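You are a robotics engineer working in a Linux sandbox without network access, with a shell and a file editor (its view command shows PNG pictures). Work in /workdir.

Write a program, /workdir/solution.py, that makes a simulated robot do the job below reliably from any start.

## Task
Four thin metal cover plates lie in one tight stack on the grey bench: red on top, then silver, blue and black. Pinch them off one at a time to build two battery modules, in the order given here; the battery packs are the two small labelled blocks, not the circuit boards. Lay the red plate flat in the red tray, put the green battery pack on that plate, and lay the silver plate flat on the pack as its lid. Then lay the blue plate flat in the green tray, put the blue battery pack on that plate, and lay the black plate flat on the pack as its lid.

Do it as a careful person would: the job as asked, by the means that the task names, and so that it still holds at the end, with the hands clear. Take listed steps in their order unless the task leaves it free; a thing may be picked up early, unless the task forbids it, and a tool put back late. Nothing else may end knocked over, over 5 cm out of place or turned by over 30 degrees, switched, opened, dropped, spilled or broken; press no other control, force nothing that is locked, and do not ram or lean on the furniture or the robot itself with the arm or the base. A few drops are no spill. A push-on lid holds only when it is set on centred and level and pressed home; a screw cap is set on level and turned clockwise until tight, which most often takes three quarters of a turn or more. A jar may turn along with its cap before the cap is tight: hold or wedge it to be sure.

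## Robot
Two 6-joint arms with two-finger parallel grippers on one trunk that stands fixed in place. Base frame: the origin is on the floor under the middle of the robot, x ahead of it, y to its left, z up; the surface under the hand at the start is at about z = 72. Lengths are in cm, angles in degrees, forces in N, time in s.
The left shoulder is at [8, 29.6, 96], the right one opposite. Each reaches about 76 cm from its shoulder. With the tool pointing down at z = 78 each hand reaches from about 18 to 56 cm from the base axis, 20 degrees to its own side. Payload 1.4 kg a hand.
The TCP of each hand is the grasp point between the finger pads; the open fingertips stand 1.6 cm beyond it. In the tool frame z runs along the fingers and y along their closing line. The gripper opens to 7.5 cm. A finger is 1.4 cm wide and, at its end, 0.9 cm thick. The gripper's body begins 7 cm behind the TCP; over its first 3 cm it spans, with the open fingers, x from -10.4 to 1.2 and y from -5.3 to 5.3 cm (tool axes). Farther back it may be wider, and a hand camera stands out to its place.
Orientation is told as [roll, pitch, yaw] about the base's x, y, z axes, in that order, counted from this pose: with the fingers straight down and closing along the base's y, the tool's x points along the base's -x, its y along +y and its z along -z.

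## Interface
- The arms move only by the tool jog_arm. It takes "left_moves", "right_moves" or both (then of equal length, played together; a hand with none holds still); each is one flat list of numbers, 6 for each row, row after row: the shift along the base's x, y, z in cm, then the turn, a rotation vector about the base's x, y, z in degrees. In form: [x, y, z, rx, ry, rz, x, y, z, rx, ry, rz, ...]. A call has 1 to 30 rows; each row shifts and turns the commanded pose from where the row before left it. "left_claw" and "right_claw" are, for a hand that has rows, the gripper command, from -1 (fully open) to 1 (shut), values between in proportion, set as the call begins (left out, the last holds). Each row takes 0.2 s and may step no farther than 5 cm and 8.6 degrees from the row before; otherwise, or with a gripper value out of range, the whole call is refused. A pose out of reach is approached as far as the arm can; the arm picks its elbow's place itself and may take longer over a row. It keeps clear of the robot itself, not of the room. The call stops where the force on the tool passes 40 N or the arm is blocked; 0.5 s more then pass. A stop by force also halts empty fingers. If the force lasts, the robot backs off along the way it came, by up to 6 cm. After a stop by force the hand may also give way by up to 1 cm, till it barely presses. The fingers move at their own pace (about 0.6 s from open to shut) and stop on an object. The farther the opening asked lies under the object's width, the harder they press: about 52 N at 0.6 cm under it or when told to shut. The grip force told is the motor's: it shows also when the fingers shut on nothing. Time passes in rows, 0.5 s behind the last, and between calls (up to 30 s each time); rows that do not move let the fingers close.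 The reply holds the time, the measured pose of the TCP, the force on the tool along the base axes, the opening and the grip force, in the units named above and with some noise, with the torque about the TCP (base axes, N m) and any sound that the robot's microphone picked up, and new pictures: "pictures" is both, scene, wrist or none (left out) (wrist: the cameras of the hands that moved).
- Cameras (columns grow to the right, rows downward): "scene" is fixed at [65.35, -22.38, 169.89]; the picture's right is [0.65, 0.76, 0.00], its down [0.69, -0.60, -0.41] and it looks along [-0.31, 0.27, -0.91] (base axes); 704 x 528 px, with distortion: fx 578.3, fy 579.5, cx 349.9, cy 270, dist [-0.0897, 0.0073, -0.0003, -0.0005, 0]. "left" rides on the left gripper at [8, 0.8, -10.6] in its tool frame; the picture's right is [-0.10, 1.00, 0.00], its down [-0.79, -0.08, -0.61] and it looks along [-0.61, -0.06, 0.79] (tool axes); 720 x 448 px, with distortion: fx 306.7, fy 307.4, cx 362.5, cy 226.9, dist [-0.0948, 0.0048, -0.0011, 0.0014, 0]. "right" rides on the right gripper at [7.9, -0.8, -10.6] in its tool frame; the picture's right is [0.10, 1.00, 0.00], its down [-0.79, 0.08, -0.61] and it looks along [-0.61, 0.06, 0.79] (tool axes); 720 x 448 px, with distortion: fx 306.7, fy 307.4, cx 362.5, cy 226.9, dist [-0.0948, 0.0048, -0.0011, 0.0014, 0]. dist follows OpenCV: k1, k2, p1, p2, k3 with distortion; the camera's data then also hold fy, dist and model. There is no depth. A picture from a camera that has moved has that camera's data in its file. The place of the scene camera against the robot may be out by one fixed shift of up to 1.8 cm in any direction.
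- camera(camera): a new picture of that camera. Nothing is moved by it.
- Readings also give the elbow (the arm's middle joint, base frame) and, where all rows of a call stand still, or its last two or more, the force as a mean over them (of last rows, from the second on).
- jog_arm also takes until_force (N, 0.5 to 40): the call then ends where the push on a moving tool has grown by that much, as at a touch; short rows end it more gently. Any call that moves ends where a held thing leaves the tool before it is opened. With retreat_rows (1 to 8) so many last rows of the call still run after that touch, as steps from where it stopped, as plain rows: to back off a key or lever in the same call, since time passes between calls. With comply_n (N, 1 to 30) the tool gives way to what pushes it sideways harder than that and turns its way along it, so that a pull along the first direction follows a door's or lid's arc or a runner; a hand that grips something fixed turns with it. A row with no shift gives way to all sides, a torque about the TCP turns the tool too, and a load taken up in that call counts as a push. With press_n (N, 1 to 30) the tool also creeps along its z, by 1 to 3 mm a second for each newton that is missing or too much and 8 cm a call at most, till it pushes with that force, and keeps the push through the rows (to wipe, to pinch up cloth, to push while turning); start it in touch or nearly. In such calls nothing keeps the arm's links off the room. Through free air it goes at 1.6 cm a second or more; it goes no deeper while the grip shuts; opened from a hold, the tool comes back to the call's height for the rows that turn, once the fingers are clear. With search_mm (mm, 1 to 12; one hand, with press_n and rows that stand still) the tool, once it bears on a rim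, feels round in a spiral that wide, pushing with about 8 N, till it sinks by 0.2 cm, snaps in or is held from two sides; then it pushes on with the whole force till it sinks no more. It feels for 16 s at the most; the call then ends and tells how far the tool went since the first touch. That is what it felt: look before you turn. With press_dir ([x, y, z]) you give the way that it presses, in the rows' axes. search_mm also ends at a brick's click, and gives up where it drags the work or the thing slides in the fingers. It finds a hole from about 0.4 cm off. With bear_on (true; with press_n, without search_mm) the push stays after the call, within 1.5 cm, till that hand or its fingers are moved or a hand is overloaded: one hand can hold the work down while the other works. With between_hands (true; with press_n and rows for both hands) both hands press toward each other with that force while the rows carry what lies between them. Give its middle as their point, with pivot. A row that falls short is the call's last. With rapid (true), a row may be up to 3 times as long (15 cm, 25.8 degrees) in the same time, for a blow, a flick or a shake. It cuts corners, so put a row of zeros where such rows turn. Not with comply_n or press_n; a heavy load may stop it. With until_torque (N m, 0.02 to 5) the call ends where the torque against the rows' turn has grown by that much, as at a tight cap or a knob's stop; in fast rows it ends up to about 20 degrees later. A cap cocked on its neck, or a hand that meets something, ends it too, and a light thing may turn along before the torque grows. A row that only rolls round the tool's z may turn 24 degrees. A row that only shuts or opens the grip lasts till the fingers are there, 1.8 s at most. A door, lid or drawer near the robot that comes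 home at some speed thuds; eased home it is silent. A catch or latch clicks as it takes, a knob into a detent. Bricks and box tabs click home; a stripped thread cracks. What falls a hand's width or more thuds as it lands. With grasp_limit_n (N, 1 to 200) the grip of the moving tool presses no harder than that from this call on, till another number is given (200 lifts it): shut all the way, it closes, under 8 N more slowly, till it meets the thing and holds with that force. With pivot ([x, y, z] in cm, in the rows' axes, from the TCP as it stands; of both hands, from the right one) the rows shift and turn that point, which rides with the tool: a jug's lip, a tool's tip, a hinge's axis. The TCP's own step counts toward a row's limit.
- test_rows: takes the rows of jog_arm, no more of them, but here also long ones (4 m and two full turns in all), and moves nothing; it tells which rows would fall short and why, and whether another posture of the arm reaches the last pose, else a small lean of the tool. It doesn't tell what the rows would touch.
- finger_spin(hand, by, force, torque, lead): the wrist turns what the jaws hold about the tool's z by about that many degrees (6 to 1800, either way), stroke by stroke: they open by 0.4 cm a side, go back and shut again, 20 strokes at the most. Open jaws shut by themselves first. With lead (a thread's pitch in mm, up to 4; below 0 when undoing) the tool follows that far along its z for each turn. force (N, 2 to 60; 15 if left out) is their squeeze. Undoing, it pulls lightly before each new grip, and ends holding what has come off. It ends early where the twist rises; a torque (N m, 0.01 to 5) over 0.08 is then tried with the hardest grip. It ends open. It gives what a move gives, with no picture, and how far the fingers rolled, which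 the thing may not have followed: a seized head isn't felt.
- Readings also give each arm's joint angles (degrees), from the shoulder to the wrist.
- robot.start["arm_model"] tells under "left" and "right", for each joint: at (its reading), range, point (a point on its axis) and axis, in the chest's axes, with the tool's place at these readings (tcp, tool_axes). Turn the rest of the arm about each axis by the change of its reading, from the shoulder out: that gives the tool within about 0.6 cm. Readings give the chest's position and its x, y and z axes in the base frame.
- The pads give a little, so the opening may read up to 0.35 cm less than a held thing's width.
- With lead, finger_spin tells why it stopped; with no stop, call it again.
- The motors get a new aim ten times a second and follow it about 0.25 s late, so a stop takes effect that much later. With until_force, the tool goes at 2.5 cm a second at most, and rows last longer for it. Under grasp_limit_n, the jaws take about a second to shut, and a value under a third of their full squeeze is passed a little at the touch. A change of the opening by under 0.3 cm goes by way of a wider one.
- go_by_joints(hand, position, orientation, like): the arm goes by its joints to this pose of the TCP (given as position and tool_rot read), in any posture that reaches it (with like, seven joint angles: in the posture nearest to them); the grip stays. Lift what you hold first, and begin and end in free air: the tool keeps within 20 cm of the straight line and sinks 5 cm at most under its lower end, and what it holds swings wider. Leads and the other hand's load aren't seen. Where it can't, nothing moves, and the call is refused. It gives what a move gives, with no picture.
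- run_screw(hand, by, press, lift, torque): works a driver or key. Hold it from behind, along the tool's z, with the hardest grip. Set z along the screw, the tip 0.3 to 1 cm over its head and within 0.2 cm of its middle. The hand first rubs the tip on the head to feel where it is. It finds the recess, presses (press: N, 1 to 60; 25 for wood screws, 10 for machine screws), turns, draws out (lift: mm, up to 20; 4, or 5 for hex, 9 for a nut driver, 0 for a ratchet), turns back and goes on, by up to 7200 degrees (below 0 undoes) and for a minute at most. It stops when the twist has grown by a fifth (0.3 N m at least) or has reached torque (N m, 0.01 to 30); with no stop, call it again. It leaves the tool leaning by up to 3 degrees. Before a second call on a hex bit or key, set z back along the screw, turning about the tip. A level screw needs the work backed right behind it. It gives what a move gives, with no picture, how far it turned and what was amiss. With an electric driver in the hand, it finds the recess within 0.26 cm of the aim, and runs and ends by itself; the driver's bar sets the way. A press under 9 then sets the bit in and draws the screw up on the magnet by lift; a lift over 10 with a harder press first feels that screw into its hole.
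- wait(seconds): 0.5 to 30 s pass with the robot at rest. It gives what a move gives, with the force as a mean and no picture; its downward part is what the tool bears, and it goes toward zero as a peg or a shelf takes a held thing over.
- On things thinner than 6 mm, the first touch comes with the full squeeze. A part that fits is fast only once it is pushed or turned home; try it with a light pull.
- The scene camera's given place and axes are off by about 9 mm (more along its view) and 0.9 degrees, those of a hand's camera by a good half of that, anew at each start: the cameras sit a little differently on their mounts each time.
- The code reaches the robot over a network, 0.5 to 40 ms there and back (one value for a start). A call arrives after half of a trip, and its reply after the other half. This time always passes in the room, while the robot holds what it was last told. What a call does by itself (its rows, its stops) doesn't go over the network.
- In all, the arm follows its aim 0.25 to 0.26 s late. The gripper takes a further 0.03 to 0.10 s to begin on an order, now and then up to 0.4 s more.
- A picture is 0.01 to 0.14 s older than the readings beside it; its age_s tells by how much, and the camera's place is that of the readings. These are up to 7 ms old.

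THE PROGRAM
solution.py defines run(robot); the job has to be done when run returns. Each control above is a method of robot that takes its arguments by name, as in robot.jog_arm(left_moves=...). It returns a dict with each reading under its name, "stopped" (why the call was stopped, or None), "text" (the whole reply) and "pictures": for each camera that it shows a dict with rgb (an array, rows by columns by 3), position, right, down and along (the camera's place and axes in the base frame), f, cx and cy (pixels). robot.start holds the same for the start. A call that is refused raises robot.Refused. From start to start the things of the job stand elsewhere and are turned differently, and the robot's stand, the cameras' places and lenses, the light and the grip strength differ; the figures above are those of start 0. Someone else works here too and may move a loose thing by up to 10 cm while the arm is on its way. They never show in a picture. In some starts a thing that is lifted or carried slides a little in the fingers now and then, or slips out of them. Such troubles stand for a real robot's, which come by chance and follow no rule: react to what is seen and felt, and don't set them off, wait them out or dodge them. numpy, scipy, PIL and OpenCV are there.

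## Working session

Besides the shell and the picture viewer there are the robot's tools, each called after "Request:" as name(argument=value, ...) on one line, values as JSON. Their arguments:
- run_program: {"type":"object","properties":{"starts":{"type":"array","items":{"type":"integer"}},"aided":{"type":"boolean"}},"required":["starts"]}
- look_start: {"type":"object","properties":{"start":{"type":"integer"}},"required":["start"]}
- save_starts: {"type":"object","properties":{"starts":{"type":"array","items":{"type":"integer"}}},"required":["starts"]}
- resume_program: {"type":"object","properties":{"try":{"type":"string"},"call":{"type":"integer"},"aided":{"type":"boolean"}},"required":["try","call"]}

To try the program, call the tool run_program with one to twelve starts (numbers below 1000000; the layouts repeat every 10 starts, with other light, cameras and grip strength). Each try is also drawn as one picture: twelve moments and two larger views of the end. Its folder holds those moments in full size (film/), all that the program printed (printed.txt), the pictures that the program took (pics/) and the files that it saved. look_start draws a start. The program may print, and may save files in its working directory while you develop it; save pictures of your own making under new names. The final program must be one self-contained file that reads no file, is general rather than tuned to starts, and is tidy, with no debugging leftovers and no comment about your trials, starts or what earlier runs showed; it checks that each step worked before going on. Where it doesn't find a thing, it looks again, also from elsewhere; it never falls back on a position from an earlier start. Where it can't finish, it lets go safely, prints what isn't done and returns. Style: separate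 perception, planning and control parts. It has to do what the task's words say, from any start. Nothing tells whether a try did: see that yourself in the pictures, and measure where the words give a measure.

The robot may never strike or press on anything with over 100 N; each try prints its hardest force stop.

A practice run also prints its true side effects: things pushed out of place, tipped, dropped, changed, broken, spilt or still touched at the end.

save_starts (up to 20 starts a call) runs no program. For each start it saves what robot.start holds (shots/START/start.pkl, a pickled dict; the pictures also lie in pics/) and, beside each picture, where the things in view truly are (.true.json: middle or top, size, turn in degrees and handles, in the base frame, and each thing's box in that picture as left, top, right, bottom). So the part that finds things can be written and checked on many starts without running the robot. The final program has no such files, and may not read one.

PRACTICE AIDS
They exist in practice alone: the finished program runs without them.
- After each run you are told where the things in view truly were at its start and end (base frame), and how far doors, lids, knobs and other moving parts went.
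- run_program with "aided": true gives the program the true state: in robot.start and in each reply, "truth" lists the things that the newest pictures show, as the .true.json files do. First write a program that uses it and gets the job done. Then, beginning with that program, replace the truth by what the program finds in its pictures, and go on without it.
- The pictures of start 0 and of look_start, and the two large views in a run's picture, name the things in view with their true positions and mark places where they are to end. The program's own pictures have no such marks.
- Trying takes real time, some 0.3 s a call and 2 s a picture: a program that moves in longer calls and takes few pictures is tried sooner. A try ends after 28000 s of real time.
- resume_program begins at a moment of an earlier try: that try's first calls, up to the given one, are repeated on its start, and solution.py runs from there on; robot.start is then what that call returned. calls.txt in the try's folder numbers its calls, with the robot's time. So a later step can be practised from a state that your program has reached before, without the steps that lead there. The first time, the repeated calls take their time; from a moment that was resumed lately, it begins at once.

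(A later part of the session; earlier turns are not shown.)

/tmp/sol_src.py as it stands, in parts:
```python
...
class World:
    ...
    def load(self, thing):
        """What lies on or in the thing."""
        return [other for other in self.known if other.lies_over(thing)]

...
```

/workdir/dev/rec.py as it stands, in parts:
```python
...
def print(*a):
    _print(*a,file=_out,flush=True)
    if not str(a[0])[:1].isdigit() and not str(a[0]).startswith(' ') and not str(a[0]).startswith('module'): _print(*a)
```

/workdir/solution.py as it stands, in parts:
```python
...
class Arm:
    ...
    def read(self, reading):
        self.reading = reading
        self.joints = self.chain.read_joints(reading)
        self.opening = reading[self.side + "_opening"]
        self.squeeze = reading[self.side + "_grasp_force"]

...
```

View /workdir/runs/049_start293/film.png

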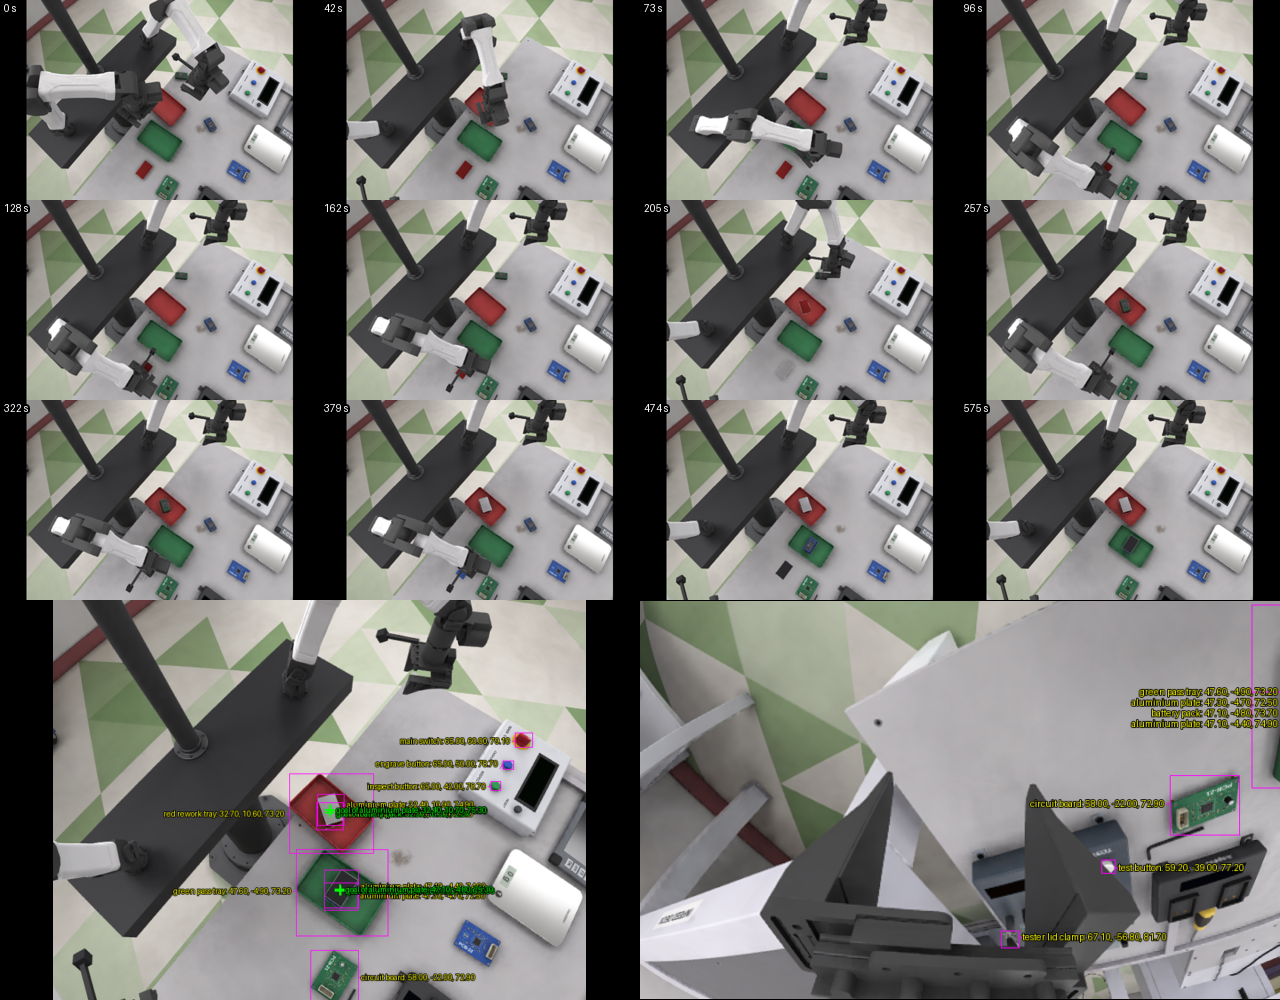

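```bash
cd /workdir && python - <<'E'
import cv2,numpy as np,json
d='runs/049_start293/pics/'
fs=['112_right','118_left','124_left','131_left','138_left','148_left','153_right','156_right','159_right']
t=[]
for f in fs:
    im=cv2.resize(cv2.imread(d+f+'.png'),(450,280),interpolation=cv2.INTER_AREA); j=json.load(open(d+f+'.json'))
    cv2.putText(im,f,(4,20),0,.7,(0,255,255),2); t.append(im); print(f,np.round(j['position'],1))
cv2.imwrite('pics/b.png',np.vstack([np.hstack(t[k:k+3]) for k in range(0,9,3)]))
E
sed -n '100,140p' runs/049_start293/calls.txt | cut -c1-110
```

```text
112_right [40.   6.2 90. ]
118_left [25.7 14.9 89.4]
124_left [20.9 28.6 86.6]
131_left [21.  28.9 87.2]
138_left [27.3 13.8 88.4]
148_left [25.4 15.3 89.4]
153_right [25.9 14.5 92. ]
156_right [ 43.4 -13.8  89.4]
159_right [ 43.7 -13.7  86.4]
100 202.4 s camera
101 204.9 s jog_arm
102 204.9 s camera
103 206.1 s jog_arm
104 208.2 s jog_arm
105 209.2 s jog_arm
106 210.3 s jog_arm
107 212.0 s jog_arm
108 212.9 s jog_arm
109 212.9 s camera
110 215.7 s jog_arm
111 216.8 s jog_arm
112 218.2 s jog_arm
113 220.9 s jog_arm
114 224.9 s jog_arm
115 225.0 s camera
116 228.6 s jog_arm
117 229.9 s jog_arm
118 230.9 s jog_arm
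119 231.8 s jog_arm
120 232.7 s jog_arm
121 233.8 s jog_arm
122 236.2 s jog_arm
123 237.1 s jog_arm
124 237.1 s camera
125 242.8 s jog_arm
126 248.8 s jog_arm
127 249.4 s jog_arm
128 249.5 s camera
129 254.0 s jog_arm
130 254.9 s jog_arm
131 254.9 s camera
132 257.2 s jog_arm
133 257.2 s camera
134 258.4 s jog_arm
135 260.8 s jog_arm
136 261.7 s jog_arm
137 262.6 s jog_arm
138 263.7 s jog_arm
139 265.2 s jog_arm
140 265.9 s jog_arm
```

View /workdir/pics/b.png

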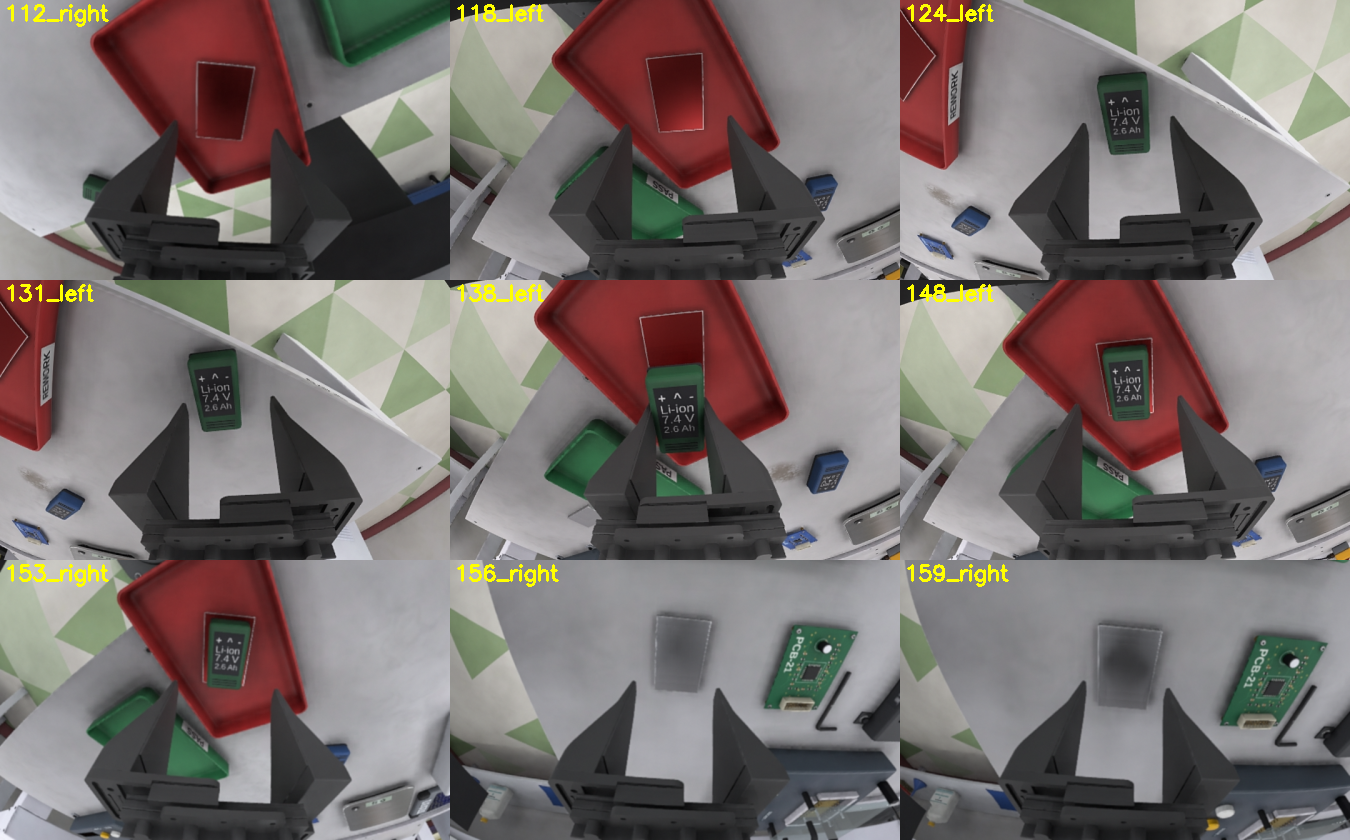

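View /workdir/pics/end049.png

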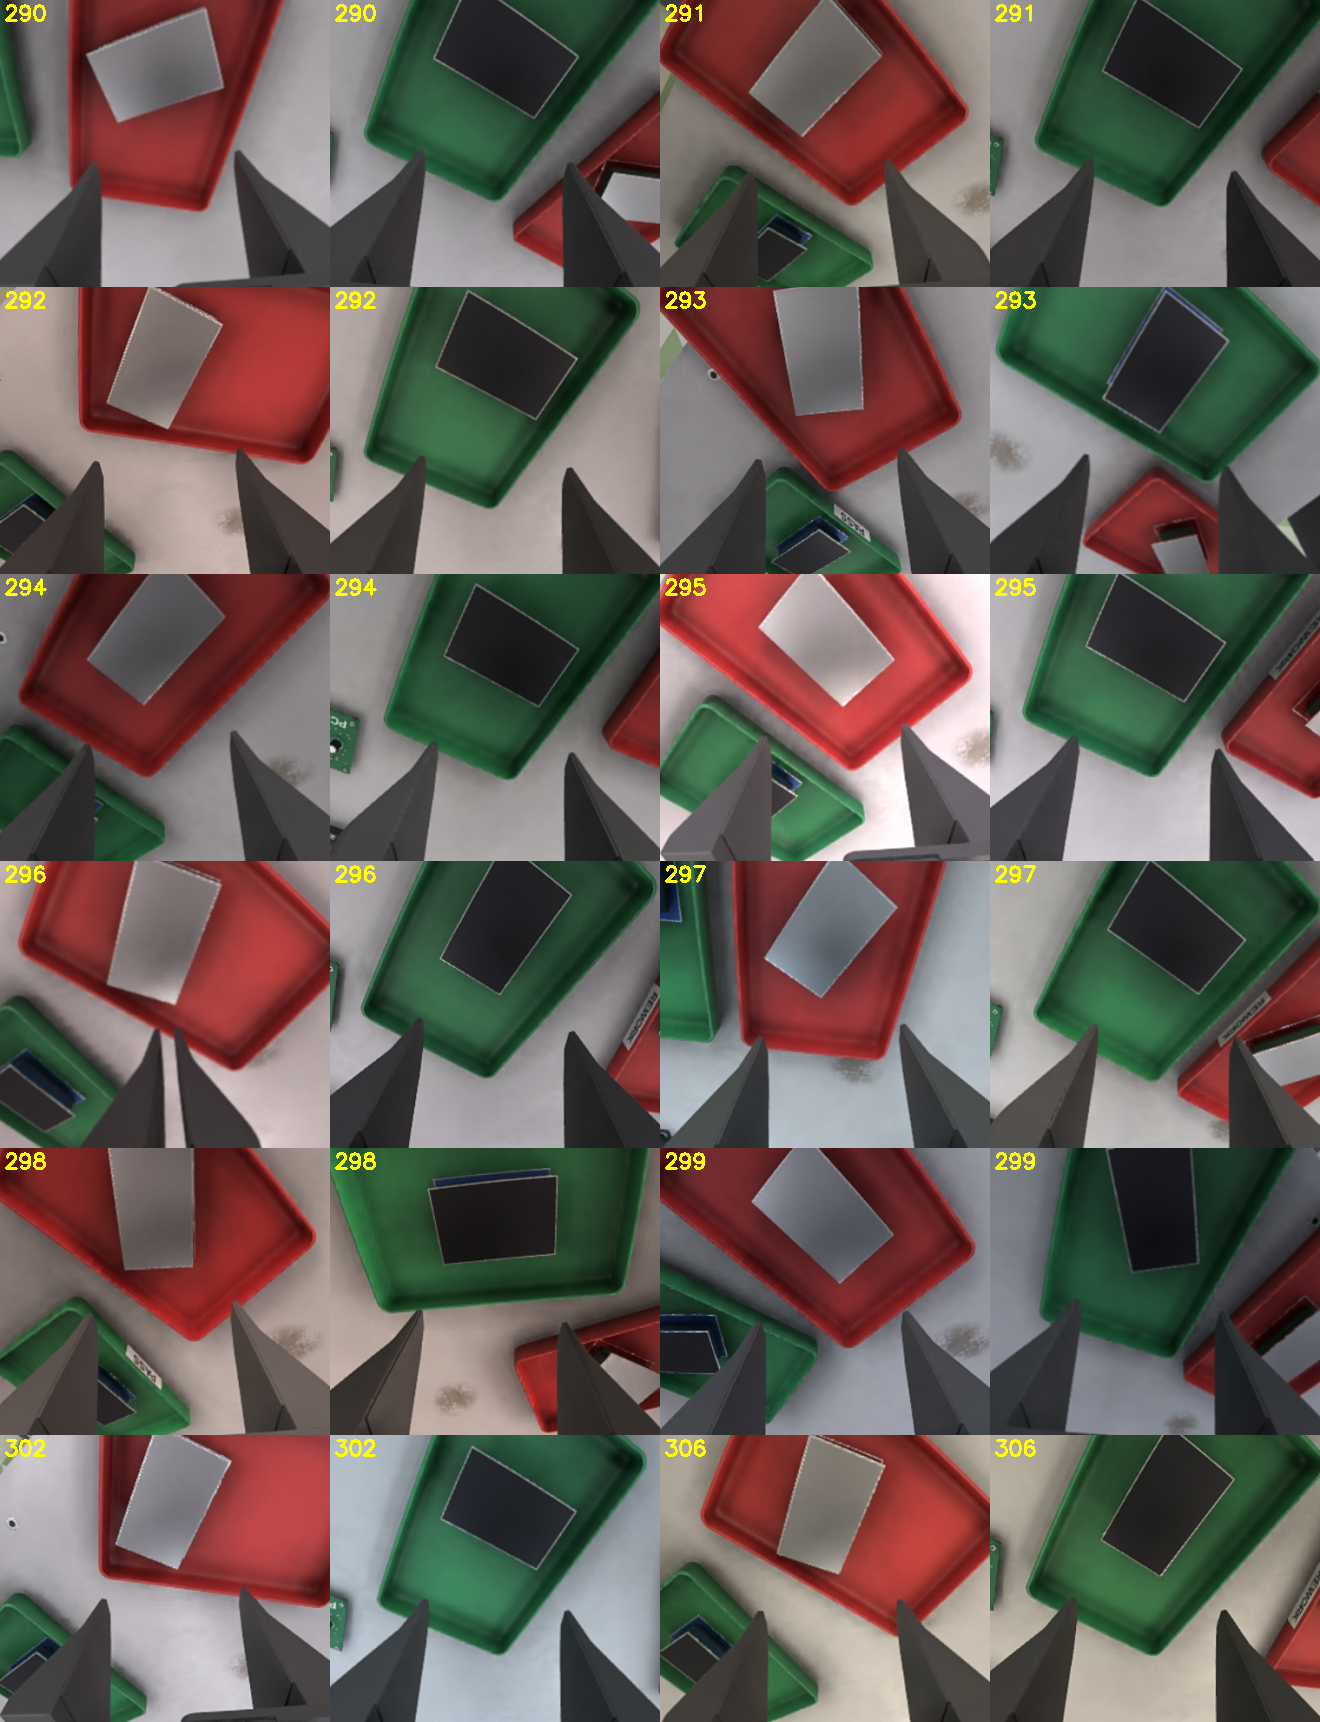

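```bash
cd /workdir && python - <<'E'
import ast,re
s=open('solution.py').read(); t=ast.parse(s)
names={n.name for n in ast.walk(t) if isinstance(n,(ast.FunctionDef,ast.ClassDef))}
names|={x.id for n in ast.walk(t) if isinstance(n,ast.Assign) for g in n.targets for x in ast.walk(g) if isinstance(x,ast.Name) and x.id.isupper()}
names|={(a.asname or a.name) for n in ast.walk(t) if isinstance(n,(ast.Import,ast.ImportFrom)) for a in n.names}
print('unused:',[n for n in names if not n.startswith('__') and len(re.findall(r'\b'+n+r'\b',s))<2])
print('leftovers:',re.findall(r'(?i)\bopen\(|pickle|truth|imread|imwrite|debug|todo|trial|forced',s))
print(len(s.splitlines()),'lines, longest',max(map(len,s.splitlines())))
E
cmp solution.py runs/048_start280/solution.py && cmp solution.py runs/049_start306/solution.py && echo "identical to the tested file"
```

```text
unused: []
leftovers: []
1995 lines, longest 120
identical to the tested file
```

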